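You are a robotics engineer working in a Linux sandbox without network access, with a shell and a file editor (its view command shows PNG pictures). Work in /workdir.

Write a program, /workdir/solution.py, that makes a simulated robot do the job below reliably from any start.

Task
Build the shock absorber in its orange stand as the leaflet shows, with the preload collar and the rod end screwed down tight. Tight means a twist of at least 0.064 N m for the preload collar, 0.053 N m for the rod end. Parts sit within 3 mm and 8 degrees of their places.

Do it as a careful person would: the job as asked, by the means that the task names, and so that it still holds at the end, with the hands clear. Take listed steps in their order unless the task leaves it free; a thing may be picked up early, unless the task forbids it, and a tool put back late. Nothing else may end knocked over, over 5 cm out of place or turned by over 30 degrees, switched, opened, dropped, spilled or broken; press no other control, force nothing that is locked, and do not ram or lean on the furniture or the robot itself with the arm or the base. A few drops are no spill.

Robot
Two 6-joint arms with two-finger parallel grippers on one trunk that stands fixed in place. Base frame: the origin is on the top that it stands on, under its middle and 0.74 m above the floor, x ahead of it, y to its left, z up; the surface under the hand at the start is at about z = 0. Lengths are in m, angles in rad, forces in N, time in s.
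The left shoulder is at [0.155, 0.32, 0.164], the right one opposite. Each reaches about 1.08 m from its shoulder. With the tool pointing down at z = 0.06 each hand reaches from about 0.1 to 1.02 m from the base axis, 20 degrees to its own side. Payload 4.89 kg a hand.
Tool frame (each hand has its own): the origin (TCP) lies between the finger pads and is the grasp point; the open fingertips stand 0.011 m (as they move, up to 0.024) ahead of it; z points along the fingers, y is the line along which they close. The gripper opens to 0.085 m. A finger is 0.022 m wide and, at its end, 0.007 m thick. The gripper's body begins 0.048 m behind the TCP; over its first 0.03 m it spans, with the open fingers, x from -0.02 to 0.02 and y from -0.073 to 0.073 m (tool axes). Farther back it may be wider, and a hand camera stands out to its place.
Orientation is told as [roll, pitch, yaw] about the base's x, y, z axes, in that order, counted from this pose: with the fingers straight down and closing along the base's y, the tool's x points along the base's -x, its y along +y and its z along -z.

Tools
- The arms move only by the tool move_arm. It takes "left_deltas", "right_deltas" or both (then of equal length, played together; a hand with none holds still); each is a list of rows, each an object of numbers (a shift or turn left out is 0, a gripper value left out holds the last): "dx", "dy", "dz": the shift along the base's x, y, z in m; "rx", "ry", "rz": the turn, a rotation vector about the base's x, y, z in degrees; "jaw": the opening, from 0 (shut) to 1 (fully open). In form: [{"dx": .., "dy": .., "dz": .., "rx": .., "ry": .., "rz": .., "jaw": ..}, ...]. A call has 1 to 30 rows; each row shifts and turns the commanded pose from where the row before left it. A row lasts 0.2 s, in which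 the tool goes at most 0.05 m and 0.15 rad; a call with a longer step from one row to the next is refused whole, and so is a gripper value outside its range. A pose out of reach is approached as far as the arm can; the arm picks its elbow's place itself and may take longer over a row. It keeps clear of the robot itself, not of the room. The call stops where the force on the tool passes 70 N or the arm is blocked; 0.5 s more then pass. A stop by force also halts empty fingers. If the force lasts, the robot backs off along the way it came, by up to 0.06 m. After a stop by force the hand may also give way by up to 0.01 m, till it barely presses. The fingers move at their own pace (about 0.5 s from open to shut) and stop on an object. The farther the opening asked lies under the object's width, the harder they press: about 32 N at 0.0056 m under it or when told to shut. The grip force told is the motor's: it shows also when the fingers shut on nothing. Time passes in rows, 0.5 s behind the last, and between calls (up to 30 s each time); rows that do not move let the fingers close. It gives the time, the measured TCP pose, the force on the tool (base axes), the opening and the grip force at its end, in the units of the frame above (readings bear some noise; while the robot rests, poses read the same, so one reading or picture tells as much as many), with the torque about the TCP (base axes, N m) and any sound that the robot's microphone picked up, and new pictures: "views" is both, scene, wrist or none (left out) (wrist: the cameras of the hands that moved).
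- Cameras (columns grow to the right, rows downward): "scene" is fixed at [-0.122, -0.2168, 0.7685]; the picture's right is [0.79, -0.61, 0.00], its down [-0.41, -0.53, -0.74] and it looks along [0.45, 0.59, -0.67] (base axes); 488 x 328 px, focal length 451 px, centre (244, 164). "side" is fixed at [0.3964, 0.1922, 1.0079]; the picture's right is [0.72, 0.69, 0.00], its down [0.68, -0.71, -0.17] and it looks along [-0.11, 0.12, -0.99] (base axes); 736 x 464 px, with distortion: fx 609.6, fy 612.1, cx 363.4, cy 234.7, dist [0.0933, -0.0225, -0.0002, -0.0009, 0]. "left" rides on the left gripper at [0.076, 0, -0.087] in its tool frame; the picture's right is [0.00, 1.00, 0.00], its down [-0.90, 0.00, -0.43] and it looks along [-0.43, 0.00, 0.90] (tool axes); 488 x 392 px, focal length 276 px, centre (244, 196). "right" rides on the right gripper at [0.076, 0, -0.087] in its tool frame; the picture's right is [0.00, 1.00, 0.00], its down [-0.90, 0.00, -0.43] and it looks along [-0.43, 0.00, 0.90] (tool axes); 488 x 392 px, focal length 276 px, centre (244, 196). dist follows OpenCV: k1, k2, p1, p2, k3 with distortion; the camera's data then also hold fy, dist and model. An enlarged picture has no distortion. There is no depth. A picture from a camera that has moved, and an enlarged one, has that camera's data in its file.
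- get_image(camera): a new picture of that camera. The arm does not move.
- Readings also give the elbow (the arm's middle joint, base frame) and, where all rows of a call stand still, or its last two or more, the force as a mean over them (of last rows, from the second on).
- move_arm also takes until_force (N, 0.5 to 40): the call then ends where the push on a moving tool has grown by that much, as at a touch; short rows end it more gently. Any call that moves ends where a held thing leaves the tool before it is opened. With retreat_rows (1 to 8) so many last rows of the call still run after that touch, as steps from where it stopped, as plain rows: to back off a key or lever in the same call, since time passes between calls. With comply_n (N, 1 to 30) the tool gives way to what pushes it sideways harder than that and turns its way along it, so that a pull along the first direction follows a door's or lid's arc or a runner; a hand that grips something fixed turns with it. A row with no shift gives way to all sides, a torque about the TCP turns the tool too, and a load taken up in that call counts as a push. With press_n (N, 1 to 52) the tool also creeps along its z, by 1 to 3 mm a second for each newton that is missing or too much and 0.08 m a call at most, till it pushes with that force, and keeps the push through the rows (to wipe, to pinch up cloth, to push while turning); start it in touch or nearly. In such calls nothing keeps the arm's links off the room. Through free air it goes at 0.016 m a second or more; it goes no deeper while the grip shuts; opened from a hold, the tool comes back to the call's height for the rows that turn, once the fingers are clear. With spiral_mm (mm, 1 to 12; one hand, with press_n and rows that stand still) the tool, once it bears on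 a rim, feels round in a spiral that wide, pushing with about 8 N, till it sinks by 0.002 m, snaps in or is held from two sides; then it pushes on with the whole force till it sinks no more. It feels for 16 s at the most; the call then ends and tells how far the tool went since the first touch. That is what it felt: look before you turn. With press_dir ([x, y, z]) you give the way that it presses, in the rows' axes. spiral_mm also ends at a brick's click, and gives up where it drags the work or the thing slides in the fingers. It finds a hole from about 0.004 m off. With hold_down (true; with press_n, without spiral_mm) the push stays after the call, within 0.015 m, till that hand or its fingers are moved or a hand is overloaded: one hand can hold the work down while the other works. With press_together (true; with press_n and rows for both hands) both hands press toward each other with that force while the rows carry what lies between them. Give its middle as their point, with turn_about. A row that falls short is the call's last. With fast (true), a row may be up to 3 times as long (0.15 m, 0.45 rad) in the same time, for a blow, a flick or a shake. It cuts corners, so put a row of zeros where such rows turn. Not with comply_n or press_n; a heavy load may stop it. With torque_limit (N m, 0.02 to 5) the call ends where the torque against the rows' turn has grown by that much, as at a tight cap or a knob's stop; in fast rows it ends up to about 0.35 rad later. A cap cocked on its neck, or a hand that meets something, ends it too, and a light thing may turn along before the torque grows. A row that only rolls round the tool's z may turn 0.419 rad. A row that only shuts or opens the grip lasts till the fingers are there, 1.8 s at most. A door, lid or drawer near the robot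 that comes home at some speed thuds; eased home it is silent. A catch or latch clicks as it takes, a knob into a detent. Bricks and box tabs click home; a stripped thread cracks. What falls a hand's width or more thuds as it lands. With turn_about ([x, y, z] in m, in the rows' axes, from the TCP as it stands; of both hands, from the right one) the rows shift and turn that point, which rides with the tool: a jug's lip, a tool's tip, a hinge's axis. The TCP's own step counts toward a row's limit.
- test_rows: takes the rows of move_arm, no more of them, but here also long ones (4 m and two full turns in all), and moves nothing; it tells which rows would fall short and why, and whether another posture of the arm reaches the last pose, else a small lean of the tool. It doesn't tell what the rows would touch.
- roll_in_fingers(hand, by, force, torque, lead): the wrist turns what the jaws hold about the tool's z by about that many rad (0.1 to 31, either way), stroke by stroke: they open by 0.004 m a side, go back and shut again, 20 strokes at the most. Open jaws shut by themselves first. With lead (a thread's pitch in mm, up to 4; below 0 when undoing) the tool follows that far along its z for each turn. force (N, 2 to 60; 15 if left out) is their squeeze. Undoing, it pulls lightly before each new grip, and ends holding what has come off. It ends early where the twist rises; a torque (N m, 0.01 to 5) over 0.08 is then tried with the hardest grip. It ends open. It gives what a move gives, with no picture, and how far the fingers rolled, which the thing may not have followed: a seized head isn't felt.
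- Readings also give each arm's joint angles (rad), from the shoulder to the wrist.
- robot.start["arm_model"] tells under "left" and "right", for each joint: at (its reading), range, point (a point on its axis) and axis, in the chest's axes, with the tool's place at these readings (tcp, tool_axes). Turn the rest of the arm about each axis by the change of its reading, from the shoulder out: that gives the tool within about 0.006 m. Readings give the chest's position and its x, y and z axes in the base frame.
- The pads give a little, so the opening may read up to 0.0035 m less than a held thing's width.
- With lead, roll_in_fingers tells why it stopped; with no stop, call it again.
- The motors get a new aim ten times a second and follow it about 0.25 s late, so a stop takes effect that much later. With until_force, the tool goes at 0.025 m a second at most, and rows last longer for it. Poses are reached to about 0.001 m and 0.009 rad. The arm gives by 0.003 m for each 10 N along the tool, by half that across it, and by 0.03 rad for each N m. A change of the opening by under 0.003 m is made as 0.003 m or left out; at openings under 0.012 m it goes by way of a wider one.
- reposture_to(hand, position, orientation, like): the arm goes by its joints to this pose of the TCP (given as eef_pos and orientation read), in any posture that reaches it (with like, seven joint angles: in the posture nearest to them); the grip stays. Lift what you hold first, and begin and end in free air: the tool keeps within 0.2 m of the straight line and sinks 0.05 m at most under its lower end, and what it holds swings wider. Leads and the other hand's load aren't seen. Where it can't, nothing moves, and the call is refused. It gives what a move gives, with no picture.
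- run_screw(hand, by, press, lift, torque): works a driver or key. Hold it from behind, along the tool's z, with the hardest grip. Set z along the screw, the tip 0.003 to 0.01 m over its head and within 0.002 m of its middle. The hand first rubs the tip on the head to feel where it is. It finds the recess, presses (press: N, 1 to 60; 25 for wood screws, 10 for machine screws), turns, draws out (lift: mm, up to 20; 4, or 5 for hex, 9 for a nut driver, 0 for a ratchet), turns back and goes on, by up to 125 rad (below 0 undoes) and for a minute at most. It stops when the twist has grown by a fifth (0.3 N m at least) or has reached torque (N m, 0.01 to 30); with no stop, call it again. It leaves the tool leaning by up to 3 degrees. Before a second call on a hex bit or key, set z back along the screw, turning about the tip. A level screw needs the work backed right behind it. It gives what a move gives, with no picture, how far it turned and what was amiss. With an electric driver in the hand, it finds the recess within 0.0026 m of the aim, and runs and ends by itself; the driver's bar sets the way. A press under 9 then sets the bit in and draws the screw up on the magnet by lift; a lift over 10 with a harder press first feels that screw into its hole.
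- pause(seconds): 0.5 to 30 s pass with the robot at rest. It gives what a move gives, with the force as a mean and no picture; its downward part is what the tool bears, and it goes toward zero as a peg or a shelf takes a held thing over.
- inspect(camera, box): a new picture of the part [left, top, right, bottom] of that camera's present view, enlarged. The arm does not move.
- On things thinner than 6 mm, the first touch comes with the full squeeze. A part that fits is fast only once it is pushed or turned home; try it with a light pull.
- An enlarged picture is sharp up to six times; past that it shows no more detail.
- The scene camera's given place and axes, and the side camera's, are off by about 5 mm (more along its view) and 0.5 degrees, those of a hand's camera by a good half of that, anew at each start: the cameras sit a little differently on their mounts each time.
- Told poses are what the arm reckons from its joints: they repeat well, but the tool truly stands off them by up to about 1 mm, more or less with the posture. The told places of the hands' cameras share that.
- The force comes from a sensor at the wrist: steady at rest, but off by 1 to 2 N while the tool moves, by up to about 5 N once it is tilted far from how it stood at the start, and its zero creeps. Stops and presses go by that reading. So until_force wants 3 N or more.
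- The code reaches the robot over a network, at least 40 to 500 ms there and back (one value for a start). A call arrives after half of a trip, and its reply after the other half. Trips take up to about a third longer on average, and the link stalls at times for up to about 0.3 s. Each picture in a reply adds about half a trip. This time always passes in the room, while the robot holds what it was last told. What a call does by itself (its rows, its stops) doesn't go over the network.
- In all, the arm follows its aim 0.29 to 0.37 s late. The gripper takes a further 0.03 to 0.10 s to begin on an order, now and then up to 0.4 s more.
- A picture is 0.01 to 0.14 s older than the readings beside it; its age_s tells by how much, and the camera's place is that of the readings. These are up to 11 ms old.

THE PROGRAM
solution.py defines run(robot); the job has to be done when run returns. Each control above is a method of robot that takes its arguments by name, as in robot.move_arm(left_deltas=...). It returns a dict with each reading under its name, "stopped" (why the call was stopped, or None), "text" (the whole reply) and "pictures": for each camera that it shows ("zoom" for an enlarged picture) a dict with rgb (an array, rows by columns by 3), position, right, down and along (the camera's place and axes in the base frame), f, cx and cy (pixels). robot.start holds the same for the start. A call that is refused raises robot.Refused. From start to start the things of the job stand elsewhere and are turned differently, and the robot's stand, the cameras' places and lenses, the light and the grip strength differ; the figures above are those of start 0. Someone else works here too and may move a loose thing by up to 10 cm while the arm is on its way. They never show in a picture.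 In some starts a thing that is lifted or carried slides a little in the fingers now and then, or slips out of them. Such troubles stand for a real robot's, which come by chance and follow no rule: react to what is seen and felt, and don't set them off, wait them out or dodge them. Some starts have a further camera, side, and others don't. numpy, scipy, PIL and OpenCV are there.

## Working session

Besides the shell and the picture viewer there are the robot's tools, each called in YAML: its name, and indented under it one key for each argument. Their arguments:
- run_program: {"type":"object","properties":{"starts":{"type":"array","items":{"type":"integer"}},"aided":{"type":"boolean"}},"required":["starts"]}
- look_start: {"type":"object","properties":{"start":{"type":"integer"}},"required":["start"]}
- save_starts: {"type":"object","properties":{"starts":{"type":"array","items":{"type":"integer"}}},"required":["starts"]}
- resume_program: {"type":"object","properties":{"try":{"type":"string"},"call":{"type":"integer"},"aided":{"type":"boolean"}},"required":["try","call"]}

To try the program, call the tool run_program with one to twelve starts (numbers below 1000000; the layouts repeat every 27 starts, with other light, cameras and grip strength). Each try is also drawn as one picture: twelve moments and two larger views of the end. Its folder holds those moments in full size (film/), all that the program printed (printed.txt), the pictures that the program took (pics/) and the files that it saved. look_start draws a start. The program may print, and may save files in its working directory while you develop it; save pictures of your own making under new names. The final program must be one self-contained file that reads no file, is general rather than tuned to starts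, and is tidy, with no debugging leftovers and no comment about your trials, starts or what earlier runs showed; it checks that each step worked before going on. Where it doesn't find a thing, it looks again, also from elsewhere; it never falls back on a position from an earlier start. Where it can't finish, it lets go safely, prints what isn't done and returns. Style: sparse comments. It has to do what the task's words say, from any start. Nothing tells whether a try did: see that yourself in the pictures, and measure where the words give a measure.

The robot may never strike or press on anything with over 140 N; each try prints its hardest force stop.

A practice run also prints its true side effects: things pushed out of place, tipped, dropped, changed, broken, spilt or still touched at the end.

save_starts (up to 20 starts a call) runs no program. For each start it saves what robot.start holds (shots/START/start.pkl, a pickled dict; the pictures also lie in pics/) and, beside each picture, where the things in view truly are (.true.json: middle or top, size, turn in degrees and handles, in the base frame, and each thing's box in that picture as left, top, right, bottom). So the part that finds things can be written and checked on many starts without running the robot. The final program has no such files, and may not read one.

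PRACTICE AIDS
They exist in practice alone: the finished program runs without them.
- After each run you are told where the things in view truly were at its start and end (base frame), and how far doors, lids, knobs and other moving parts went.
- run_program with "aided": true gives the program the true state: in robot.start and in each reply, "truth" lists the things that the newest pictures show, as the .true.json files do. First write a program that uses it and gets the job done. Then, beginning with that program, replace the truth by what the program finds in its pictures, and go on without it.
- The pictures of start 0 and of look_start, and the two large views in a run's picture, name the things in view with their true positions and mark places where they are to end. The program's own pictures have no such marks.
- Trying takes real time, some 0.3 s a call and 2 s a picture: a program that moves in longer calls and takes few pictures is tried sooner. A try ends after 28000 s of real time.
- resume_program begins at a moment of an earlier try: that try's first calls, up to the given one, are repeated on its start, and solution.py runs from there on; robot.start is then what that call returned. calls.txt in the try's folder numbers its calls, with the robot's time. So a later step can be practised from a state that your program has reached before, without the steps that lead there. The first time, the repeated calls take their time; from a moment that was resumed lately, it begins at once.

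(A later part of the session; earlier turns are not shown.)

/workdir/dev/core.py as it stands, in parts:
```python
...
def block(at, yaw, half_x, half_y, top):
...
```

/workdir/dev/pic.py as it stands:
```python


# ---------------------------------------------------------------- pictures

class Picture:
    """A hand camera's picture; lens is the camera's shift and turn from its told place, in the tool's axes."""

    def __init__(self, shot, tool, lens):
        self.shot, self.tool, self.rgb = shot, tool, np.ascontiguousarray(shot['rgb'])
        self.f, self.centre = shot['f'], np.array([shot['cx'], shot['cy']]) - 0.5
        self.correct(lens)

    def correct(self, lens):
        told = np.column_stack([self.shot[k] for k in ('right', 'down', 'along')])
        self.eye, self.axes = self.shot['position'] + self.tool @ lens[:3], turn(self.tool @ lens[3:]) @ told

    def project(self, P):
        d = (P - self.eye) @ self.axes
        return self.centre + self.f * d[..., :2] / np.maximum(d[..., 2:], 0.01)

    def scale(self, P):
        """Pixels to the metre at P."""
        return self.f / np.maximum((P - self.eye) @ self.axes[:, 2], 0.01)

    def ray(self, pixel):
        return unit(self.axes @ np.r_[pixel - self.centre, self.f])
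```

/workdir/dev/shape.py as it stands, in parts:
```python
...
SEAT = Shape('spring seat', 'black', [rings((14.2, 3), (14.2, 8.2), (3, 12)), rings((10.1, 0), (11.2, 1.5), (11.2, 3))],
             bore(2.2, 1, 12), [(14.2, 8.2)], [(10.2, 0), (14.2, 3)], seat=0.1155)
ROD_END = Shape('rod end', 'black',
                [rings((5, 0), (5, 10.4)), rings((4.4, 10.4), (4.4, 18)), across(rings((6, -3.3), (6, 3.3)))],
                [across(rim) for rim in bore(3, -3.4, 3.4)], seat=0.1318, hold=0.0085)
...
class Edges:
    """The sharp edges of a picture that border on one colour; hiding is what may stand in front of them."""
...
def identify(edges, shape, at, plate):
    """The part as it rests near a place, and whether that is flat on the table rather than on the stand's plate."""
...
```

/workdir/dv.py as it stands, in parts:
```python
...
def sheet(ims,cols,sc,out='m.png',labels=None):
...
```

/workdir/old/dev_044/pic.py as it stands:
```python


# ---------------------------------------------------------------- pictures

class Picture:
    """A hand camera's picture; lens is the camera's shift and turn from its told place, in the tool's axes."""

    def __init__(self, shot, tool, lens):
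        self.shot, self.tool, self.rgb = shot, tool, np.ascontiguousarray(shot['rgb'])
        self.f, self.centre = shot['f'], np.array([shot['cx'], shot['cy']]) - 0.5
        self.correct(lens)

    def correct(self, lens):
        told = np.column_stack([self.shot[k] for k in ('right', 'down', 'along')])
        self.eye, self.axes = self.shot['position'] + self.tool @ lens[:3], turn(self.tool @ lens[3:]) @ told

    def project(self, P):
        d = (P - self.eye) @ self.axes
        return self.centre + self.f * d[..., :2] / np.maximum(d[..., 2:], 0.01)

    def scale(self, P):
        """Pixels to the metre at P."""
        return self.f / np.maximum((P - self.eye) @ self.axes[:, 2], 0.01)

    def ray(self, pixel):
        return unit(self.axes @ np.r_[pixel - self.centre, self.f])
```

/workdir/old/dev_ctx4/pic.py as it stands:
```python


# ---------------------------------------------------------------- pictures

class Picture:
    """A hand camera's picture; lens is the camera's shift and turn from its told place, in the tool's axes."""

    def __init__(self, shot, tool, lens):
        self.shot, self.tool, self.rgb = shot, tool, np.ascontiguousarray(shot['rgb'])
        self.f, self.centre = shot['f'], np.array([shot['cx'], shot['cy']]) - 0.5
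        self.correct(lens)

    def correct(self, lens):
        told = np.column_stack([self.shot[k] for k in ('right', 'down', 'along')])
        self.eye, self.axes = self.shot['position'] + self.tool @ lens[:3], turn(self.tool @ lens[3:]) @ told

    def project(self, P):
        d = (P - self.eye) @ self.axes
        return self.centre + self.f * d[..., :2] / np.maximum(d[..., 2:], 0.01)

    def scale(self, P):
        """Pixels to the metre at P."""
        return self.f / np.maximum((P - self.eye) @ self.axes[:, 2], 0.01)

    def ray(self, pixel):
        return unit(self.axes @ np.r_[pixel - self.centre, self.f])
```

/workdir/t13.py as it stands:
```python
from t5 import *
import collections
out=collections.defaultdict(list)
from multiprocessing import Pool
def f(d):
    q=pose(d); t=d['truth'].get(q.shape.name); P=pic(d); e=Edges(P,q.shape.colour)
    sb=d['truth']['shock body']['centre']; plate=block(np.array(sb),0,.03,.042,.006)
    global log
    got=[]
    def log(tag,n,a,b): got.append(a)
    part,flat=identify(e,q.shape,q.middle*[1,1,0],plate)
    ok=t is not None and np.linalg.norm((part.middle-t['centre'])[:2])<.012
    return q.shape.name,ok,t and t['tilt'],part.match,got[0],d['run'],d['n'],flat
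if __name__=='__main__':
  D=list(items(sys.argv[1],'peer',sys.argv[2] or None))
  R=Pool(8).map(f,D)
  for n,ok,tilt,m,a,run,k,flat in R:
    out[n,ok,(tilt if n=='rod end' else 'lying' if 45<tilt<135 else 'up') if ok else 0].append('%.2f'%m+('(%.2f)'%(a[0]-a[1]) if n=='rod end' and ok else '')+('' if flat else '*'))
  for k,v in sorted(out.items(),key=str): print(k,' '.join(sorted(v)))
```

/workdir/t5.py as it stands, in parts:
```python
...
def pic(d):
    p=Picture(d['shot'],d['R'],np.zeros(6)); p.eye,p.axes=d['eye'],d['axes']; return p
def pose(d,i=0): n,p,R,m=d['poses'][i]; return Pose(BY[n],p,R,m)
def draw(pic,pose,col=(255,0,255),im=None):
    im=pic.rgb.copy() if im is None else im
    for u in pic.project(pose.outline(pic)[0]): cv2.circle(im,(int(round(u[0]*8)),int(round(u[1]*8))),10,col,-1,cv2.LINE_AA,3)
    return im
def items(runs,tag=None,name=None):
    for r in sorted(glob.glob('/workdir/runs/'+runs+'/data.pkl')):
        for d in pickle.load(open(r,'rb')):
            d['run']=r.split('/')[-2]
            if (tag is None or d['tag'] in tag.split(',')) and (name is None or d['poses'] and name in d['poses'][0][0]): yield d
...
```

```bash
cd /workdir && sed -i 's/^    global log$/    import t5/; s/^    def log(tag,n,a,b): got.append(a)$/    t5.log=lambda tag,n,a,b: got.append(a)/' t13.py && time python3 t13.py '04[5-8]_*' '' 2>&1 | tail -40
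```

```text
('bump stop', np.False_, 0) 0.02 0.02 0.02 0.03* 0.04
('bump stop', np.True_, 'lying') 0.73 0.73 0.76 0.77 0.78 0.78 0.78 0.80 0.82 0.83
('bump stop', np.True_, 'up') 0.71 0.71 0.73 0.74 0.75 0.75 0.75 0.76 0.76 0.76 0.77 0.77 0.77 0.77 0.78 0.78 0.78 0.78 0.78 0.79 0.79 0.79 0.79 0.79 0.79 0.79 0.80 0.80 0.80 0.81 0.81 0.81 0.82 0.83 0.83 0.84 0.84 0.85 0.85 0.86
('long spring', np.False_, 0) 0.01 0.04 0.11 0.27 0.28 0.28 0.29 0.29 0.39 0.40
('long spring', np.True_, 'lying') 0.32 0.33 0.33 0.44 0.47 0.53
('long spring', np.True_, 'up') 0.48 0.49 0.49 0.53 0.54 0.56 0.56 0.57 0.58 0.58 0.59 0.59 0.59 0.59 0.59 0.60 0.60 0.60 0.62 0.62 0.62 0.64 0.64 0.65 0.65 0.66 0.66 0.66 0.68 0.68 0.74
('preload collar', np.False_, 0) 0.01 0.01 0.09*
('preload collar', np.True_, 'lying') 0.51 0.52 0.53 0.60 0.61 0.62 0.62 0.63 0.63 0.63
('preload collar', np.True_, 'up') 0.47 0.49 0.56 0.57 0.58 0.58 0.59 0.59 0.59 0.59 0.60 0.60 0.61 0.61 0.61 0.62 0.63 0.63 0.64 0.65 0.65 0.65 0.66 0.66 0.66 0.66 0.67 0.67 0.67 0.68 0.68 0.68 0.68 0.69 0.69 0.71 0.71 0.71 0.71 0.73 0.73 0.74 0.76
('rod end', np.False_, 0) 0.03 0.04 0.15 0.16 0.16 0.18 0.19 0.21 0.22 0.24 0.26 0.26 0.27 0.28 0.29 0.31 0.31 0.31 0.32 0.32 0.33 0.35 0.37 0.38 0.39 0.41
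('rod end', np.True_, 86) 0.61(-0.19)
('rod end', np.True_, 90) 0.74(0.20)*
('rod end', np.True_, 95) 0.45(-0.11) 0.48(0.06) 0.52(0.07) 0.53(-0.05) 0.53(0.05) 0.53(0.06) 0.54(0.12) 0.55(0.00) 0.55(0.02) 0.55(0.08) 0.55(0.10) 0.57(0.12) 0.58(-0.02) 0.58(0.11) 0.58(0.14) 0.58(0.16) 0.59(-0.01) 0.59(0.05) 0.59(0.12) 0.60(0.06) 0.61(0.06) 0.61(0.08) 0.61(0.10) 0.61(0.10) 0.62(0.06) 0.62(0.08) 0.62(0.11) 0.62(0.13) 0.63(0.08) 0.63(0.09) 0.63(0.13) 0.64(0.04) 0.64(0.18) 0.65(0.06) 0.65(0.09) 0.65(0.11) 0.65(0.13) 0.65(0.14) 0.65(0.15) 0.65(0.16) 0.66(0.09) 0.66(0.11) 0.66(0.11) 0.66(0.13) 0.66(0.14) 0.66(0.14) 0.66(0.14) 0.66(0.15) 0.67(0.06) 0.67(0.14) 0.67(0.14) 0.67(0.14) 0.67(0.15) 0.67(0.15) 0.67(0.15) 0.67(0.15) 0.67(0.16) 0.67(0.16) 0.67(0.16) 0.67(0.17) 0.67(0.17) 0.67(0.19) 0.68(0.11) 0.68(0.14) 0.69(0.15) 0.70(0.17) 0.71(0.17) 0.73(0.18)
('short spring', np.False_, 0) 0.01 0.01 0.01 0.01 0.02 0.02 0.09*
('short spring', np.True_, 'lying') 0.51 0.54 0.55
('short spring', np.True_, 'up') 0.54 0.58 0.58 0.59 0.59 0.59 0.60 0.60 0.61 0.62 0.63 0.63 0.65 0.65 0.66 0.66 0.66 0.66 0.67 0.67 0.67 0.67 0.67 0.69 0.70 0.71 0.71 0.71 0.73 0.73 0.74 0.75
('spring coupler', np.False_, 0) 0.06 0.29 0.31 0.32 0.44
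('spring coupler', np.True_, 'up') 0.63 0.66 0.66 0.67 0.67 0.69 0.70 0.70 0.70 0.71 0.71 0.71 0.72 0.72 0.73 0.73 0.73 0.74 0.74 0.74 0.75 0.75 0.75 0.76 0.76 0.77 0.77 0.77 0.78 0.78
('spring seat', np.False_, 0) 0.09 0.23 0.25 0.28 0.29 0.29 0.30 0.30 0.31 0.31* 0.32 0.32 0.32 0.32* 0.33 0.33 0.33 0.33 0.33 0.34 0.34 0.34 0.34 0.34 0.35 0.35 0.35 0.36 0.36 0.36* 0.37 0.37 0.37 0.37 0.38 0.40 0.41 0.46 0.50 0.50 0.51 0.51 0.52 0.53 0.53 0.53 0.54 0.55 0.55 0.55 0.58 0.58 0.58 0.58 0.59 0.63 0.63
('spring seat', np.True_, 'lying') 0.64 0.66 0.72
('spring seat', np.True_, 'up') 0.51 0.68 0.70 0.72 0.74 0.75 0.75 0.75 0.75 0.76 0.77 0.78 0.79 0.79 0.79 0.81 0.82 0.83 0.83 0.83 0.83 0.83 0.84 0.84 0.84 0.84 0.84 0.84 0.85 0.85 0.85 0.85 0.85 0.86 0.86 0.87 0.87 0.87 0.87 0.88 0.88 0.88 0.88 0.88 0.88 0.90 0.90 0.91
real	1m10.481s
user	2m14.256s
sys	0m2.802s
```

```bash
cd /workdir && cat > t14.py <<'E'
from t5 import *
import t5
from multiprocessing import Pool
def f(d):
    q=pose(d); t=d['truth'].get(q.shape.name); P=pic(d); e=Edges(P,q.shape.colour)
    sb=d['truth']['shock body']['centre']; plate=block(np.array(sb),0,.03,.042,.006)
    got=[]
    t5.log=lambda tag,n,a,b: got.append(a)
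    part,flat=identify(e,q.shape,q.middle*[1,1,0],plate)
    ok=t is not None and np.linalg.norm((part.middle-t['centre'])[:2])<.012
    if q.shape is SEAT and not ok and part.match>.42 or q.shape is ROD_END and ok and got[0][0]-got[0][1]<.01:
        print(d['run'],d['n'],q.shape.name,part.middle,t and (t['centre'],t['tilt']),part.match,got[0],flat)
        return draw(P,part),'%s %d %.2f'%(d['run'],d['n'],part.match)
if __name__=='__main__':
  D=list(items('04[5-8]_*','peer','seat'))+list(items('04[5-8]_*','peer','rod end'))
  R=[r for r in Pool(8).map(f,D) if r]
  sheet([r[0] for r in R],6,3.2/6,labels=[r[1] for r in R])
E
python3 t14.py
```

```text
047_start28 421 spring seat [0.279  0.1847 0.0142] ([0.278, 0.157, 0.006], 0) 0.5082128129560006 [0.51 0.32 0.33] True
047_start28 670 spring seat [0.425  0.2617 0.0142] ([0.25, 0.27, 0.111], 0) 0.5267331640664477 [0.53 0.44 0.36] True
047_start28 680 spring seat [0.425  0.262  0.0142] ([0.25, 0.27, 0.111], 0) 0.5472787612149015 [0.55 0.43 0.35] True
047_start28 699 spring seat [0.4242 0.2643 0.0142] ([0.25, 0.27, 0.111], 0) 0.5268650232920105 [0.53 0.44 0.34] True
047_start31 540 rod end [ 0.1641 -0.0957  0.0058] ([0.165, -0.095, 0.005], 95) 0.4538534598370821 [0.34 0.45] True
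047_start36 560 rod end [0.1456 0.2574 0.0058] ([0.146, 0.257, 0.005], 95) 0.5516839728996159 [0.55 0.55] True
047_start28 621 spring seat [0.4249 0.2616 0.0142] ([0.25, 0.27, 0.111], 0) 0.5488855025778877 [0.55 0.44 0.35] True
047_start28 631 spring seat [0.4251 0.2613 0.0142] ([0.25, 0.27, 0.111], 0) 0.5210587276128885 [0.52 0.42 0.39] True
047_start28 641 spring seat [0.4252 0.2622 0.0142] ([0.25, 0.27, 0.111], 0) 0.53767046232996 [0.54 0.41 0.34] True
047_start28 651 spring seat [0.4246 0.2615 0.0142] ([0.25, 0.27, 0.111], 0) 0.49750152517656804 [0.5  0.41 0.37] True
047_start28 524 spring seat [0.4249 0.2605 0.0142] ([0.25, 0.27, 0.111], 0) 0.5859762203125407 [0.59 0.48 0.38] True
047_start28 534 spring seat [0.4248 0.2604 0.0142] ([0.25, 0.27, 0.111], 0) 0.551415409981035 [0.55 0.46 0.32] True
047_start28 553 spring seat [0.4272 0.2723 0.006 ] ([0.25, 0.27, 0.111], 0) 0.46370085839219244 [0.5  0.46 0.39] True
047_start28 572 spring seat [0.4272 0.271  0.006 ] ([0.25, 0.27, 0.111], 0) 0.5021976775396564 [0.52 0.5  0.35] True
047_start28 582 spring seat [0.4251 0.2613 0.0142] ([0.25, 0.27, 0.111], 0) 0.5774466757692966 [0.58 0.34 0.45] True
047_start28 592 spring seat [0.4255 0.2614 0.0142] ([0.25, 0.27, 0.111], 0) 0.5779450913734082 [0.58 0.47 0.45] True
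047_start28 611 spring seat [0.4233 0.2627 0.0142] ([0.25, 0.27, 0.111], 0) 0.5123379575383071 [0.51 0.42 0.38] True
048_start41 637 rod end [ 0.2406 -0.1317  0.0058] ([0.241, -0.132, 0.005], 95) 0.5299060883315769 [0.48 0.53] True
048_start41 658 rod end [ 0.2246 -0.0547  0.0058] ([0.225, -0.054, 0.006], 86) 0.6070869671141752 [0.42 0.61] True
047_start28 504 spring seat [0.4247 0.2607 0.0142] ([0.25, 0.27, 0.111], 0) 0.5769362301813361 [0.58 0.45 0.34] True
047_start28 514 spring seat [0.4242 0.2626 0.0142] ([0.25, 0.27, 0.111], 0) 0.530187800758855 [0.53 0.41 0.36] True
045_start3 283 rod end [0.2559 0.3498 0.0058] ([0.256, 0.35, 0.005], 95) 0.5823036543683235 [0.56 0.58] True
045_start3 303 rod end [0.2726 0.4168 0.0058] ([0.273, 0.417, 0.005], 95) 0.5944498612037667 [0.58 0.59] True
047_start28 709 spring seat [0.4255 0.2697 0.0142] ([0.25, 0.27, 0.111], 0) 0.5768254871083927 [0.58 0.39 0.41] True
047_start28 719 spring seat [0.4255 0.2632 0.0142] ([0.25, 0.27, 0.111], 0) 0.6283632773359553 [0.63 0.42 0.45] True
047_start28 729 spring seat [0.4255 0.2632 0.0142] ([0.25, 0.27, 0.111], 0) 0.6300228079515854 [0.63 0.45 0.47] True
```

View /workdir/m.png

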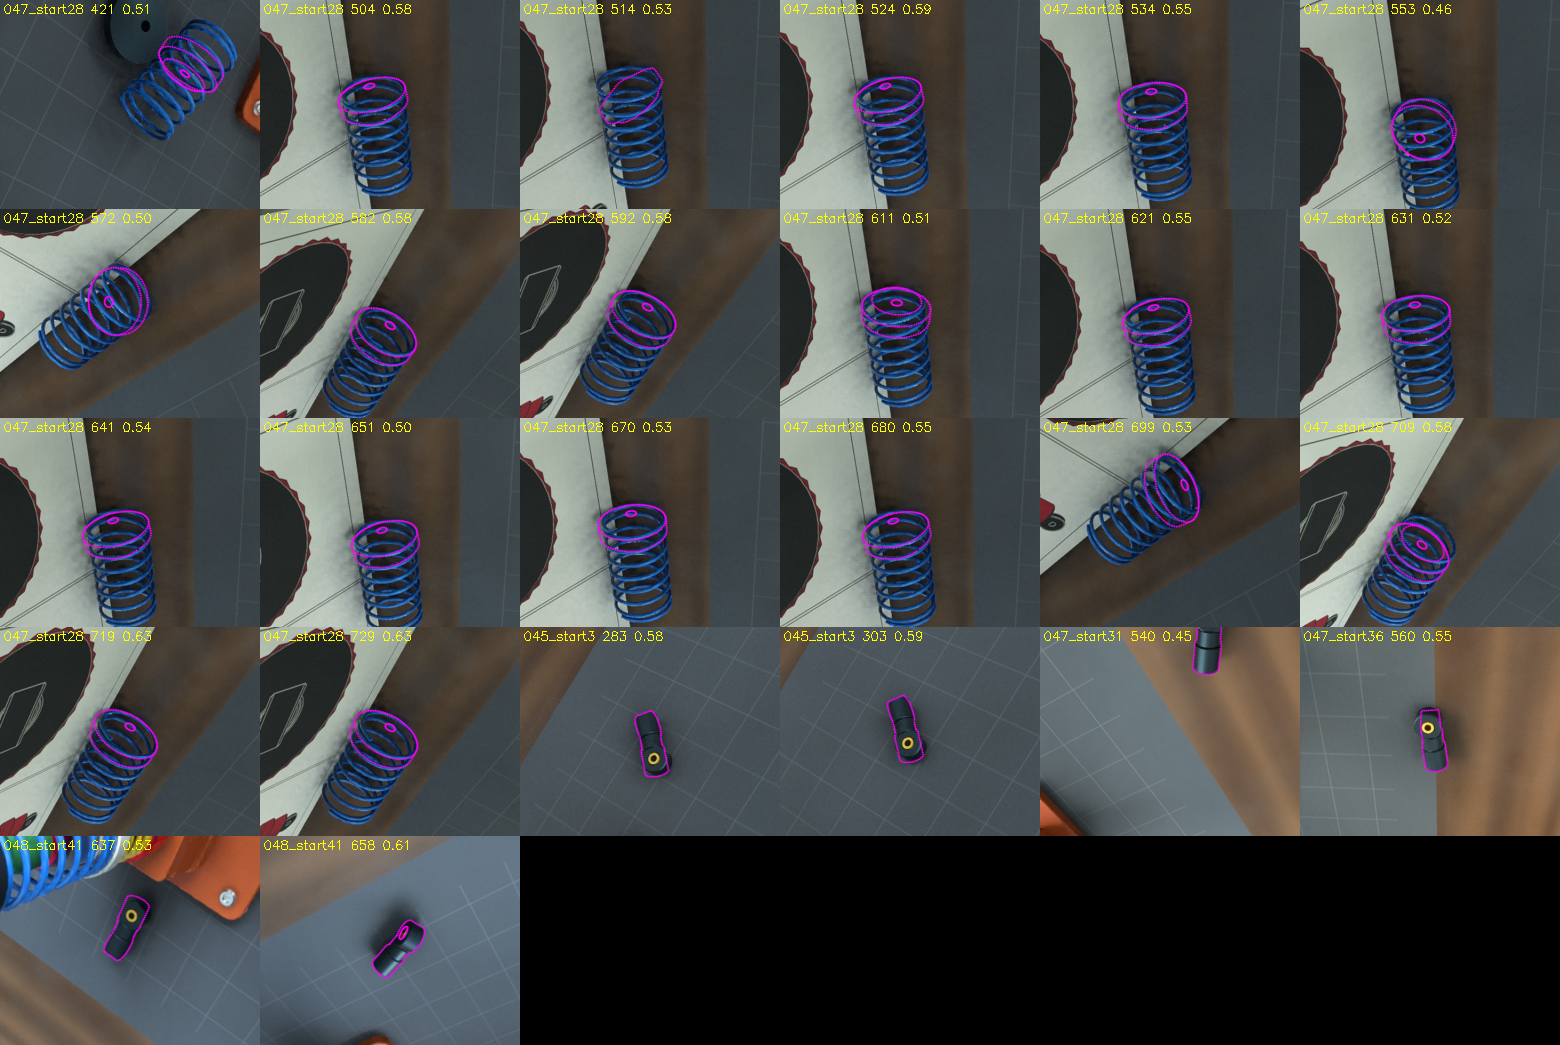

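```bash
cd /workdir && for f in runs/04[0-8]_*/log.txt; do awk '/hover/{h=$0} / grip /{ if (h ~ /rod end/) print $0}' $f; done | head -5; for f in runs/04[0-8]_*/log.txt; do awk '/hover/{h=$0} / grip /{ if (h ~ /rod end/) {for(i=1;i<=NF;i++) if($i=="grip") printf "%.4f\n", $(i+1)}}' $f; done | sort | uniq -c; cat dev/pic.py; cat dev/arm.py
```

```text
288   502 grip 0.0115 44.1 [ 0.0001 -0.0004  0.0002]
327   649 grip 0.0124 38.9 [ 0.0001 -0.0002 -0.0001]
347   680 grip 0.012 38.6 [-0.     -0.0002  0.0001]
367   712 grip 0.01 38.4 [-0.0009 -0.0006  0.001 ]
303   568 grip 0.012 24.9 [-0.      0.0011  0.0005]
      1 0.0000
      3 0.0099
      2 0.0100
      2 0.0101
     13 0.0115
      5 0.0116
      3 0.0118
      6 0.0119
      7 0.0120
      3 0.0121
      1 0.0122
      1 0.0124
      1 0.0132
      1 0.0133


# ---------------------------------------------------------------- pictures

class Picture:
    """A hand camera's picture; lens is the camera's shift and turn from its told place, in the tool's axes."""

    def __init__(self, shot, tool, lens):
        self.shot, self.tool, self.rgb = shot, tool, np.ascontiguousarray(shot['rgb'])
        self.f, self.centre = shot['f'], np.array([shot['cx'], shot['cy']]) - 0.5
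        self.correct(lens)

    def correct(self, lens):
        told = np.column_stack([self.shot[k] for k in ('right', 'down', 'along')])
        self.eye, self.axes = self.shot['position'] + self.tool @ lens[:3], turn(self.tool @ lens[3:]) @ told

    def project(self, P):
        d = (P - self.eye) @ self.axes
        return self.centre + self.f * d[..., :2] / np.maximum(d[..., 2:], 0.01)

    def scale(self, P):
        """Pixels to the metre at P."""
        return self.f / np.maximum((P - self.eye) @ self.axes[:, 2], 0.01)

    def ray(self, pixel):
        return unit(self.axes @ np.r_[pixel - self.centre, self.f])


# ---------------------------------------------------------------- arms

CAMERA_AT = np.array([0.076, 0.0, -0.087])


class Arm:
    """One arm: its latest readings, its moves and its camera."""

    def __init__(self, robot, side):
        self.robot, self.side = robot, side
        self.view, self.lens = robot.start['pictures'][side], np.zeros(6)
        self.take(robot.start)
        self.aim_p, self.aim_R, self.jaw, self.held = self.p, self.R, self.width, None
        self.mount = self.R.T @ np.column_stack([self.view[k] for k in ('right', 'down', 'along')])

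    def take(self, reply):
        def read(name):
            return np.array(reply[f'{self.side}_{name}'])
        self.p, self.q = read('eef_pos'), read('joint angles')[JOINTS]
        self.R = Rotation.from_euler('xyz', read('orientation')).as_matrix() @ TOOL_DOWN
        self.force, self.moment = read('contact_force'), read('moment')
        self.width, self.squeeze = float(read('grip_width')), float(read('grasp_force'))

    def ask(self, control, **arguments):
        try:
            return getattr(self.robot, control)(**arguments)
        except self.robot.Refused as refusal:
            raise Trouble(f'{control} was refused: {refusal}') from refusal

    def rows(self, poses):
        """The rows that lead through the poses, and the pose that they end in."""
        rows, at, axes = [], self.aim_p, self.aim_R
        for p, R in poses:
            shift, spin = np.round(p - at, 4), np.round(np.degrees(rotvec(R @ axes.T)), 2)
            rows.append(dict(zip(('dx', 'dy', 'dz', 'rx', 'ry', 'rz'), map(float, np.r_[shift, spin]))))
            at, axes = at + shift, turn(rad(spin)) @ axes
        return rows, at, axes

    def can_follow(self, poses, then=()):
        """Whether the robot itself takes this run of poses, and then those few more."""
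        rows = self.rows(poses[::-(len(poses) // (30 - len(then)) + 1)][::-1] + list(then))[0]
        text = self.ask('test_rows', **{self.side + '_deltas': rows})['text']
        log('ORACLE', text[:200]) if 'fall short' in text else None
        return 'fall short' not in text

    def play(self, poses, jaw=None, **options):
        """Moves through the poses, setting the jaw in the first row; True if a touch or twist ended the move."""
        for first in range(0, len(poses), 30):
            rows, p, R = self.rows(poses[first:first + 30])
            if jaw is not None:
                self.jaw, rows[0]['jaw'] = jaw, float(np.clip(jaw / MAX_JAW, 0, 1))
            reply = self.ask('move_arm', **{self.side + '_deltas': rows}, **options)
            self.take(reply)
            why = reply['stopped'] or 'out of reach' in reply['text'] and 'out of reach'
            self.aim_p, self.aim_R = (self.p, self.R) if why else (p, R)
            if why and 'left the tool' in why:
                self.held = None
                raise Trouble('it slipped out of the fingers')
            if reply['stopped'] and options:
                return True
            if why:
                raise Trouble(f'the {self.side} arm was stopped: {why}')
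        return False

    def reposture(self, q):
        p, R = forward(self.side, q)
        self.take(self.ask('reposture_to', hand=self.side, position=p.tolist(), like=np.insert(q, 2, 0).tolist(),
                           orientation=Rotation.from_matrix(R @ TOOL_DOWN).as_euler('xyz').tolist()))
        self.aim_p, self.aim_R = self.p, self.R

    def grip(self, jaw):
        self.play([(self.aim_p, self.aim_R)], jaw)

    def grips(self, width, under=0.0045):
        """Whether the fingers press on something about that wide."""
        return max(width - under, 0.003) < self.width < width + 0.003 and self.squeeze > 2

    def line(self, p, R=None, step=0.02, still=0, **options):
        R = self.aim_R if R is None else R
        spin = rotvec(R @ self.aim_R.T)
        n = int(max(np.linalg.norm(p - self.aim_p) / step, np.linalg.norm(spin) / 0.12)) + 1
        poses = [(self.aim_p + (p - self.aim_p) * t, turn(spin * t) @ self.aim_R) for t in np.arange(1, n + 1) / n]
        return self.play(poses + poses[-1:] * still, **options)

    def settle(self, p, R):
        """Goes there, then makes up for what the arm fell short."""
        self.line(p, R, still=2)
        self.line(2 * p - self.p, still=1)

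    def lower(self, depth, force=4):
        """Goes straight down; True if it touched something on the way."""
        return self.line(self.aim_p - depth * UP, step=0.002, until_force=force)

    def rise_to(self, height, step=0.02):
        if height > self.aim_p[2]:
            self.line(np.r_[self.aim_p[:2], height], step=step)

    def look(self, target=None, span=None):
        """The whole view, or one enlarged to show span metres round the target."""
        if target is None:
            return Picture(self.ask('get_image', camera=self.side)['pictures'][self.side], self.R, self.lens)
        axes = dict(zip(('right', 'down', 'along'), (self.R @ self.mount).T))
        whole = Picture({**self.view, **axes, 'position': self.p + self.R @ CAMERA_AT}, self.R, self.lens)
        size = np.array(whole.rgb.shape[1::-1], float)
        half = size / 2 * np.clip(span * whole.scale(target) / size[1], 1 / 6, 1)
        middle = np.clip(whole.project(target), half, size - half)
        box = [float(x) for x in np.r_[middle - half, middle + half]]
        return Picture(self.ask('inspect', camera=self.side, box=box)['pictures']['zoom'], self.R, self.lens)

    def solids(self, q):
        k = links(self.side, q)
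        hand = rod(k['tcp'][0], k['tcp'][0] - 0.2 * k['R'][0][:, 2], 0.09)
        return trunk(self.side) + [rod(a[0], b[0], r) for a, b, r in arm_rods(self.side, k)] + [hand]
```

```bash
cd /workdir && cat dev/core.py; cat dev/chart.py; cat dev/hook.py
```

```text
"""Builds the shock absorber in its stand with one working arm and its hand camera."""
from collections import namedtuple
from itertools import chain, islice, permutations, product

import cv2
import numpy as np
from scipy import ndimage, optimize
from scipy.spatial.transform import Rotation

UP = np.array([0.0, 0.0, 1.0])
TOOL_DOWN = np.diag([-1.0, 1.0, -1.0])
SIGN = {'left': 1.0, 'right': -1.0}
JOINTS = [0, 1, 3, 4, 5, 6]
Q_LOW = np.array([-2.93, -1.62, 0.22, -1.1, 0.22, -2.93])
Q_HIGH = np.array([2.93, 1.9, 2.8, 4.7, 2.92, 2.93])
Q_PARK = np.array([1.57, -0.65, 1.6, 0.95, 1.571, 0.0])
Q_WEIGHT = np.array([1.0, 1.0, 0.8, 0.4, 0.4, 0.2])
MAX_JAW = 0.085
RANDOM = np.random.default_rng(0)
rad = np.radians


class Trouble(Exception):
    """A step did not work."""


class Lost(Trouble):
    """A part is nowhere to be seen."""


def unit(v):
    return v / np.linalg.norm(v, axis=-1, keepdims=True)


def level(angle):
    return np.array([np.cos(angle), np.sin(angle), 0.0])


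def wrap(angle):
    return (angle + np.pi) % (2 * np.pi) - np.pi


def turn(rotvec):
    return Rotation.from_rotvec(rotvec).as_matrix()


def rotvec(R):
    return Rotation.from_matrix(R).as_rotvec()


def tool_axes(heading, tilt):
    """Fingers down, then tilted to point along the heading; a positive tilt raises the camera."""
    h = level(heading)
    x, z = np.cos(tilt) * h + np.sin(tilt) * UP, np.sin(tilt) * h - np.cos(tilt) * UP
    return np.column_stack([x, np.cross(z, x), z])


# ---------------------------------------------------------------- kinematics

def shoulder(side):
    return np.array([0.06, SIGN[side] * 0.42, 0.164])


def links(side, Q):
    """Joint places and axes for an array of postures."""
    s, q = SIGN[side], np.atleast_2d(Q).T[..., None]
    zero = 0 * q[0]
    out = np.hstack([np.cos(q[0]), -s * np.sin(q[0]), zero])
    inward = np.hstack([-np.sin(q[0]), -s * np.cos(q[0]), zero])

    def lean(a):
        return np.sin(a) * out + np.cos(a) * UP

    upper, fore, pitch = lean(q[1]), lean(q[1] + q[2]), q[1] + q[2] - q[3]
    elbow = shoulder(side) + 0.425 * upper
    wrist = elbow + 0.392 * fore
    neck = lean(pitch + np.pi / 2)
    z = -lean(pitch) * np.sin(q[4]) + inward * np.cos(q[4])
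    x = -np.cos(q[5]) * neck + s * np.sin(q[5]) * np.cross(z, neck)
    return dict(out=out, inward=inward, upper=upper, fore=fore, elbow=elbow, wrist=wrist, neck=neck,
                tcp=wrist + 0.134 * inward + 0.1 * neck + 0.242 * z, R=np.stack([x, np.cross(z, x), z], -1))


def forward(side, q):
    k = links(side, q)
    return k['tcp'][0], k['R'][0]


def inverse(side, p, R):
    """The elbow-up posture for a tool pose, or None."""
    s, z = SIGN[side], R[:, 2]
    w = p - 0.242 * z - shoulder(side)
    reach = np.hypot(w[0], w[1])
    if reach < 0.165:
        return None
    a = np.arctan2(w[1], w[0]) + s * np.arcsin(0.134 / reach)
    out, inward = level(a), level(a - s * np.pi / 2)
    pitch = np.arctan2(-z @ out, -z[2])
    neck = np.cos(pitch) * out - np.sin(pitch) * UP
    u, v = w @ out - 0.1 * np.cos(pitch), w[2] + 0.1 * np.sin(pitch)
    c = (u * u + v * v - 0.425 ** 2 - 0.392 ** 2) / (2 * 0.425 * 0.392)
    if abs(c) > 1:
        return None
    bend = np.arccos(c)
    lift = np.arctan2(u, v) - np.arctan2(0.392 * np.sin(bend), 0.425 + 0.392 * c)
    roll = np.arctan2(s * R[:, 0] @ np.cross(z, neck), -R[:, 0] @ neck)
    q = np.array([wrap(-s * a), lift, bend, lift + bend - pitch, np.arccos(z @ inward), roll])
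    return q if np.all(q > Q_LOW) and np.all(q < Q_HIGH) else None


def poses_along(side, way):
    """Tool poses, a row apart, along straight joint moves through the postures."""
    poses = []
    for a, b in zip(way, way[1:]):
        k = links(side, np.linspace(a, b, 41))
        shift = np.linalg.norm(np.diff(k['tcp'], axis=0), axis=1).max()
        spin = np.linalg.norm(rotvec(k['R'][1:] @ k['R'][:-1].transpose(0, 2, 1)), axis=1).max()
        k = links(side, np.linspace(a, b, int(40 * max(shift / 0.04, spin / 0.125)) + 2)[1:])
        poses += zip(k['tcp'], k['R'])
    return poses


def effort(a, b):
    return np.abs((b - a) * Q_WEIGHT).sum()


def finger_tip(jaw):
    """How far the fingertips stand ahead of the TCP."""
    return np.sqrt(0.0575 ** 2 - (jaw / 2 - 0.0066) ** 2) - 0.0339


def hand_balls(jaw):
    """Balls (x, y, z, radius) that cover the hand, in the tool frame; the fingertips come first."""
    tip, half, balls = finger_tip(jaw), jaw / 2, []
    for s in (-1, 1):
        balls += [(x, s * (half + 0.0035), tip - z, 0.0038) for x in (-0.008, -0.003, 0.003, 0.008)
                  for z in (0.003, 0.008, 0.014)]
    for s in (-1, 1):
        balls += [(x, s * (half + 0.0068), tip - z, 0.0072) for x in (-0.0045, 0.0045)
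                  for z in (0.013, 0.02, 0.027, 0.034)]
        knuckle, outer = np.array([half + 0.008, tip - 0.046]), np.array([half + 0.027, tip - 0.05])
        crank = np.array([0.054 + 0.4 * min(half, 0.026), -0.062 - 0.5 * half])
        for a, b, x in ((knuckle, np.array([0.013, -0.075]), 0.011), (outer, crank, 0.006)):
            balls += [(u, s * y, z, 0.0105) for y, z in np.linspace(a, b, 4) for u in (-x, x)]
        balls += [(0, s * 0.02, -0.07, 0.024), (0, s * 0.035, -0.085, 0.022)]
        balls += [(-0.044, s * 0.007, z, 0.018) for z in (-0.094, -0.111)]
    balls += [(0, 0, -0.07, 0.025), (0.081, 0, -0.098, 0.02), (0.06, 0, -0.108, 0.009), (0.045, 0, -0.114, 0.009)]
    balls += [(0, 0, z, 0.044) for z in (-0.115, -0.145, -0.18)]
    return np.array(balls)


FINGERTIP_BALLS = 24
HAND_BULK = np.array([(0, 0, 0.005, 0.03), (0, 0.04, -0.02, 0.035), (0, -0.04, -0.02, 0.035), (0, 0.04, -0.07, 0.035),
                      (0, -0.04, -0.07, 0.035), (0.081, 0, -0.098, 0.022), (-0.044, 0, -0.102, 0.028),
                      (0, 0, -0.12, 0.045), (0, 0, -0.18, 0.045), (0, 0, -0.242, 0.052)])


def arm_rods(side, k):
    """The arm's links as (from, to, radius), shoulder first."""
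    s, i = shoulder(side), k['inward']
    neck = k['wrist'] + 0.134 * i
    head = neck + 0.1 * k['neck']
    return [(s + 0 * i, s + 0.155 * i, 0.067), (s + 0.138 * i, k['elbow'] + 0.138 * i, 0.054),
            (k['elbow'] + 0.01 * i, k['elbow'] + 0.155 * i, 0.064),
            (k['elbow'] + 0.007 * i, k['wrist'] + 0.007 * i, 0.045), (k['wrist'] - 0.015 * i, neck, 0.047),
            (neck - 0.02 * k['neck'], head, 0.047), (head - 0.02 * k['R'][..., 2], head + 0.06 * k['R'][..., 2], 0.047)]


def in_base(k, points):
    return k['tcp'][:, None] + np.einsum('nij,mj->nmi', k['R'], points)


# ---------------------------------------------------------------- solids, as distance functions

def rod(a, b, radius):
    a, b = np.asarray(a, float), np.asarray(b, float)
    ab = b - a

    def distance(P):
        t = np.clip(((P - a) * ab).sum(-1) / ((ab * ab).sum(-1) + 1e-12), 0, 1)
        return np.linalg.norm(P - a - t[..., None] * ab, axis=-1) - radius
    return distance


def post(at, radius, top):
    def distance(P):
        side, over = np.hypot(P[..., 0] - at[0], P[..., 1] - at[1]) - radius, P[..., 2] - top
        return np.hypot(np.maximum(side, 0), np.maximum(over, 0)) + np.minimum(np.maximum(side, over), 0)
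    return distance


def block(at, yaw, half_x, half_y, top):
    axes = np.array([level(yaw), level(yaw + np.pi / 2), UP])

    def distance(P):
        d = np.abs((P - [at[0], at[1], 0]) @ axes.T) - [half_x, half_y, top]
        return np.linalg.norm(np.maximum(d, 0), axis=-1) + np.minimum(d.max(-1), 0)
    return distance


def easel(a, b):
    """A leaflet that leans back from its foot line a-b, away from the robot."""
    along = unit(b - a)
    back = np.array([along[1], -along[0], 0.0]) * np.sign(along[1])
    face = -0.887 * back + 0.462 * UP

    def distance(P):
        d = P - (a + b) / 2
        return np.maximum.reduce([d @ face, d[..., 2] - 0.268, np.abs(d @ along) - np.linalg.norm(b - a) / 2])
    return distance


def trunk(side):
    return [post(shoulder(side), 0.066, 0.235), post(shoulder(side), 0.076, 0.03)]


MAST = [post((-0.008, 0), 0.055, 0.1), block((-0.022, 0), 0, 0.093, 0.03, 0.125),
        rod((-0.008, 0, 0.11), (-0.165, 0, 0.8), 0.024), rod((-0.17, 0, 0.8), (-0.17, 0, 0.95), 0.1)]


class Space:
    """What one hand, with a given opening and load, has to keep clear of."""

    def __init__(self, side, jaw, solids, robot_solids, load=None):
        self.side, self.solids, self.robot_solids = side, solids, robot_solids
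        self.hand = hand_balls(jaw)
        if load is not None:
            self.hand = np.vstack([self.hand, load])

    def room(self, Q, close=False):
        """Distance to spare beyond the margins, for each posture; close is for slow moves that feel their way."""
        k = links(self.side, Q)
        rods, counts = arm_rods(self.side, k), (4, 9, 4, 10, 4, 4, 3)
        arm = np.concatenate([np.linspace(a, b, n, axis=1) for (a, b, _), n in zip(rods, counts)], 1)
        arm_size = np.repeat([r for _, _, r in rods], counts)

        def gap(solids, P, size):
            return (np.minimum.reduce([s(P) for s in solids]) - size).min(1)

        P = np.concatenate([in_base(k, self.hand[:, :3]), arm], 1)
        size = np.r_[self.hand[:, 3] + (0.005 if close else 0.012), arm_size + 0.015]
        if close:
            size[:FINGERTIP_BALLS] -= 0.003
        first = FINGERTIP_BALLS if close else 0
        rooms = [gap(self.solids + self.robot_solids, P, size), (P[..., 2] - size)[:, first:].min(1)]

        bulk = in_base(k, HAND_BULK[:, :3])
        P, size = np.concatenate([bulk, arm[:, -11:]], 1), np.r_[HAND_BULK[:, 3], arm_size[-11:]] + 0.012
        own = [rod(a[:, None], b[:, None], r) for a, b, r in rods]
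        rooms += [gap(trunk(self.side) + own[:2] + ([] if close else self.robot_solids), P, size),
                  gap(own[3:4], bulk[:, :-1], HAND_BULK[:-1, 3] + 0.008),
                  gap(own[3:5], bulk[:, :7], HAND_BULK[:7, 3] + 0.022)]
        return np.minimum.reduce(rooms)

    def room_along(self, poses, close=False):
        """The least room over a run of tool poses; -1 where the arm cannot follow them."""
        Q = []
        for p, R in poses:
            Q.append(inverse(self.side, p, R))
            if Q[-1] is None or len(Q) > 1 and np.abs(Q[-1] - Q[-2]).max() > 1.0:
                return -1.0
        return self.room(np.array(Q), close).min()

    def passes(self, a, b, ends):
        """Whether a straight joint move is free; right over the ends, it may be as cramped as they are."""
        Q = np.linspace(a, b, int(effort(a, b) / 0.02) + 2)
        k = links(self.side, Q)
        head = ((k['wrist'] + 0.1 * k['neck'] - shoulder(self.side)) * k['out']).sum(1)
        if np.abs(head).min() < 0.07 or head.min() * head.max() < 0:
            return False
        least = np.minimum.reduce([min(room - 0.001, 0) * (np.linalg.norm((k['tcp'] - p)[:, :2], axis=1) < 0.04)
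                                   for p, room in ends])
        return all(self.room(Q[::5]) > least[::5]) and all(self.room(Q) > least)

    def path(self, a, b, tries=250):
        """Postures from a to b with straight, free joint moves between them, or None."""
        poses = [forward(self.side, q) for q in (a, b)]
        ends = [(p, room) for (p, _), room in zip(poses, self.room(np.array([a, b])))]
        if self.passes(a, b, ends):
            return [a, b]
        for height in (0.1, 0.16, 0.22, 0.3, 0.4):
            way = [inverse(self.side, np.r_[p[:2], max(p[2], height)], R) for p, R in poses]
            way = [a] + [q for q in way if q is not None] + [b]
            if all(self.passes(u, v, ends) for u, v in zip(way, way[1:])):
                return self.shorten(way, ends)
        trees = [[[q]] for q in (a, b)]
        for tree, (p, R), height in ((t, pose, h) for t, pose in zip(trees, poses) for h in (0.05, 0.12, 0.2)):
            q = inverse(self.side, p + height * UP, R)
            if q is not None and self.passes(tree[-1][-1], q, ends):
                tree.append(tree[-1] + [q])
        for n in range(tries):
            mine, other = trees[n % 2], trees[1 - n % 2]
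            aim = np.clip(a + (b - a) * RANDOM.random() + RANDOM.normal(0, 0.5, 6), Q_LOW, Q_HIGH)
            way = min(mine, key=lambda w: effort(w[-1], aim))
            aim = way[-1] + (aim - way[-1]) * min(1, RANDOM.uniform(0.2, 1.0) / effort(way[-1], aim))
            if not self.passes(way[-1], aim, ends):
                continue
            mine.append(way + [aim])
            rest = min(other, key=lambda w: effort(w[-1], aim))
            if self.passes(aim, rest[-1], ends):
                way = mine[-1] + rest[::-1]
                return self.shorten(way[::-1] if n % 2 else way, ends)
        return None

    def shorten(self, way, ends):
        out, i = [way[0]], 0
        while i < len(way) - 1:
            i = next(j for j in range(len(way) - 1, i, -1) if j == i + 1 or self.passes(way[i], way[j], ends))
            out.append(way[i])
        return out


def likeness(rgb, colour):
    """How strongly each pixel shows a colour, from 0 to about 1."""
    r, g, b = np.moveaxis(rgb.astype(np.float32), -1, 0)
    high, low = np.maximum(np.maximum(r, g), b), np.minimum(np.minimum(r, g), b)
    if colour == 'white':
        return np.clip(2 * low - high, 0, None) / 255
    if colour == 'black':
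        return np.clip(1 - (r + high) / 255, 0, None)
    excess = {'red': r - g - 2 * np.maximum(g - b, 0), 'orange': 4 * np.minimum(0.66 * r - g, g - b),
              'yellow': g - b - 1.5 * np.abs(r - g), 'green': 1.5 * (g - np.maximum(r, b)),
              'blue': 1.5 * (b - np.maximum(r, g)) - 0.2 * b}[colour]
    return np.clip(excess / (high + 25), 0, 1)


def in_sight(eye, P, solids):
    rays = eye + (P - eye)[:, None] * np.linspace(0, 1, 60)[:, None]
    return np.minimum.reduce([s(rays) for s in solids]).min(1) > 0


class Chart:
    """A whole picture laid flat on the table."""
    CELL = 0.0015

    def __init__(self, picture, jaw, middle, hiding):
        self.picture, self.hiding = picture, hiding
        self.corner = np.array([middle[0] - 0.36, middle[1] - 0.54, 0.006])
        self.P = self.place(np.moveaxis(np.mgrid[:480, :720], 0, -1))
        free = np.pad(np.ones(np.array(picture.rgb.shape[:2]) - 4, np.uint8), 2)
        for ball in hand_balls(jaw)[:-8]:
            at = picture.eye + picture.tool @ (ball[:3] - CAMERA_AT)
            cv2.circle(free, picture.project(at).astype(int), int(1.2 * ball[3] * picture.scale(at)), 0, -1)
        pixels = picture.project(self.P).astype(np.float32)
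        self.rgb = cv2.remap(picture.rgb, pixels, None, cv2.INTER_LINEAR, borderMode=cv2.BORDER_REPLICATE)
        steep = unit(picture.eye - self.P)[..., 2] > 0.6
        self.seen = (cv2.remap(free, pixels, None, cv2.INTER_NEAREST) > 0) & steep
        self.ground = cv2.medianBlur(self.rgb, 45).astype(np.float32) + 8

    def place(self, cells):
        return self.corner + self.CELL * cells @ np.eye(2, 3)

    def shows(self, P):
        cells = ((P - self.corner)[:, :2].T / self.CELL).round()
        seen = ndimage.map_coordinates(cv2.erode(self.seen.astype(np.uint8), np.ones((11, 11))), cells, order=0) > 0
        return seen & in_sight(self.picture.eye, P, self.hiding)

    def strength(self, colour):
        ratio = np.log((self.rgb + 8.0) / self.ground).astype(np.float32)
        if colour == 'white':
            return np.clip(ratio.min(-1), 0, 1) * np.clip(1 - 4 * np.ptp(self.rgb, axis=-1) / (self.rgb.max(-1) + 8.0), 0, 1)
        if colour == 'black':
            return np.clip(-ratio[..., 0], 0, 1) * (np.ptp(self.rgb, axis=-1) < 0.45 * self.rgb.max(-1) + 8)
        return likeness(self.rgb, colour)

    def spots(self, colour, radius):
        """Patches of a colour that are about so large, as (strength, place), strongest first."""
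        strength = self.strength(colour) * self.seen
        inner = cv2.GaussianBlur(strength, (0, 0), 0.7 * radius / self.CELL)
        peak = inner - cv2.GaussianBlur(strength, (0, 0), 1.8 * radius / self.CELL)
        cells = np.argwhere((peak == cv2.dilate(peak, np.ones((15, 15)))) & (peak > 0.015))
        P, values = self.place(cells), peak[tuple(cells.T)]
        shown = self.shows(P)
        return sorted(zip(values[shown], P[shown]), key=lambda spot: -spot[0])

    def patches(self, colour):
        """The outlines of all that has a strong colour, as (middle, yaw, length, width)."""
        mask = ((likeness(self.rgb, colour) > 0.25) & self.seen).astype(np.uint8)
        mask = cv2.morphologyEx(mask, cv2.MORPH_CLOSE, np.ones((5, 5)))
        found = []
        for contour in cv2.findContours(mask.T.copy(), cv2.RETR_EXTERNAL, cv2.CHAIN_APPROX_SIMPLE)[0]:
            middle, size, yaw = cv2.minAreaRect(contour)
            if min(size) > 4:
                found.append((self.place(np.array(middle)), rad(yaw), *(self.CELL * np.array(size))))
        return found

    def paper_edge(self):
        """Points where, going ahead, the table gives way to something light and broad."""
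        light = cv2.GaussianBlur(self.rgb.min(-1).astype(np.float32) + 8, (0, 0), 1)
        before = ndimage.maximum_filter1d(light, 15, axis=0, origin=7)
        after = np.minimum(ndimage.maximum_filter1d(light, 5, axis=0, origin=-2), self.ground.min(-1)[np.r_[12:480, [479] * 12]])
        step = np.log(after[4:] / before[:-4]) * cv2.erode(self.seen.astype(np.uint8), np.ones((9, 3)))[2:-2]
        P = self.P[2:-2][(step > 0.2) & (step == ndimage.maximum_filter1d(step, 15, axis=0))][::2]
        return P[in_sight(self.picture.eye, P, self.hiding)] * [1, 1, 0]


def leaflet_foot(P):
    """The ends of the longest straight run among the points, drawn out to a leaflet's width."""
    best = P[:0]
    for yaw in rad(np.arange(-35, 35, 0.5)) if len(P) else ():
        ahead = P @ level(yaw)
        order = np.sort(ahead)
        first = order[np.argmax(np.searchsorted(order, order + 0.01) - np.arange(len(order)))]
        on = P[(ahead >= first) & (ahead <= first + 0.01)]
        if len(on) > len(best):
            best, along = on, level(yaw + np.pi / 2)
    if len(best) < 30:
        return None
    order = np.sort((best - best.mean(0)) @ along)
    last = np.searchsorted(order, order + 0.43)
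    first = np.argmax(last - np.arange(len(order)))
    low, high = order[first], order[last[first] - 1]
    spare = max(0.42 - (high - low), 0.005)
    return best.mean(0) + (low - spare) * along, best.mean(0) + (high + spare) * along


import pickle,time,traceback
np.set_printoptions(precision=4, suppress=True, linewidth=200)
class Rec:
    def __init__(s,robot): s.r=robot; s.start=robot.start; s.Refused=robot.Refused; s.truth={}; s.n=0; s.note(robot.start)
    def note(s,r):
        s.t=r.get('t',getattr(s,'t',0)); s.last=r
        for t in r.get('truth') or []:
            n=t['name']
            if n=='leaflet' and abs(t['yaw']+90)<.1 and t['centre'][0] in(0.619,0.569) and t['centre'][1]<-0.3: n='leaflet2'
            s.truth[n]=dict(t,n=s.n)
        for w in ('crack','thud','click'):
            if w in r.get('text',''): log('SOUND',[l for l in r['text'].splitlines() if w in l])
        if r.get('stopped') and 'as was asked' not in r['stopped']: log('STOP',r['stopped'][:150])
        return r
    def __getattr__(s,k):
        def f(**kw):
            s.n+=1; return s.note(getattr(s.r,k)(**kw))
        return f
DATA=[]; REC=None; LOG=None
def show(a):
    if isinstance(a,Pose):
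        s='<%s %s ax %s m %.2f'%(a.shape.name,(a.middle*1000).round(1),a.axis.round(2),a.match)
        if a.shape is STAND: s+=' yaw %.1f'%np.degrees(bearing(a.R[:,0]))
        t=REC.truth.get('shock body' if a.shape in (STAND,CAP,ROD_TIP) else a.shape.name)
        if t: s+=' err %s tilt %s%s'%(((a.middle-t['centre'])*1000).round(1)[:3 if a.shape in PARTS else 2],t['tilt'],'' if t['n']>=REC.n-1 else ' OLD')
        return s+'>'
    return '' if isinstance(a,Picture) else str(a)
def log(tag,*a):
    print('%3d %5.0f'%(REC.n,REC.t),tag,*map(show,a),file=LOG,flush=True)
    for p in a:
        if isinstance(p,Picture):
            DATA.append(dict(tag=tag,n=REC.n,shot=p.shot,R=p.tool,eye=p.eye,axes=p.axes,truth=dict(REC.truth),poses=[(x.shape.name,x.p,x.R,x.match) for x in a if isinstance(x,Pose)]))
real_run=run
def run(robot):
    global REC,LOG
    LOG=open('log.txt','w'); REC=Rec.__new__(Rec); REC.__init__(robot)
    try: (globals().get('experiment') or real_run)(REC)
    except Exception: traceback.print_exc(); print(traceback.format_exc()[-900:])
    pickle.dump(DATA,open('data.pkl','wb'))
    print('calls',REC.n,'t',REC.t,'cpu %.0f'%time.process_time())
```

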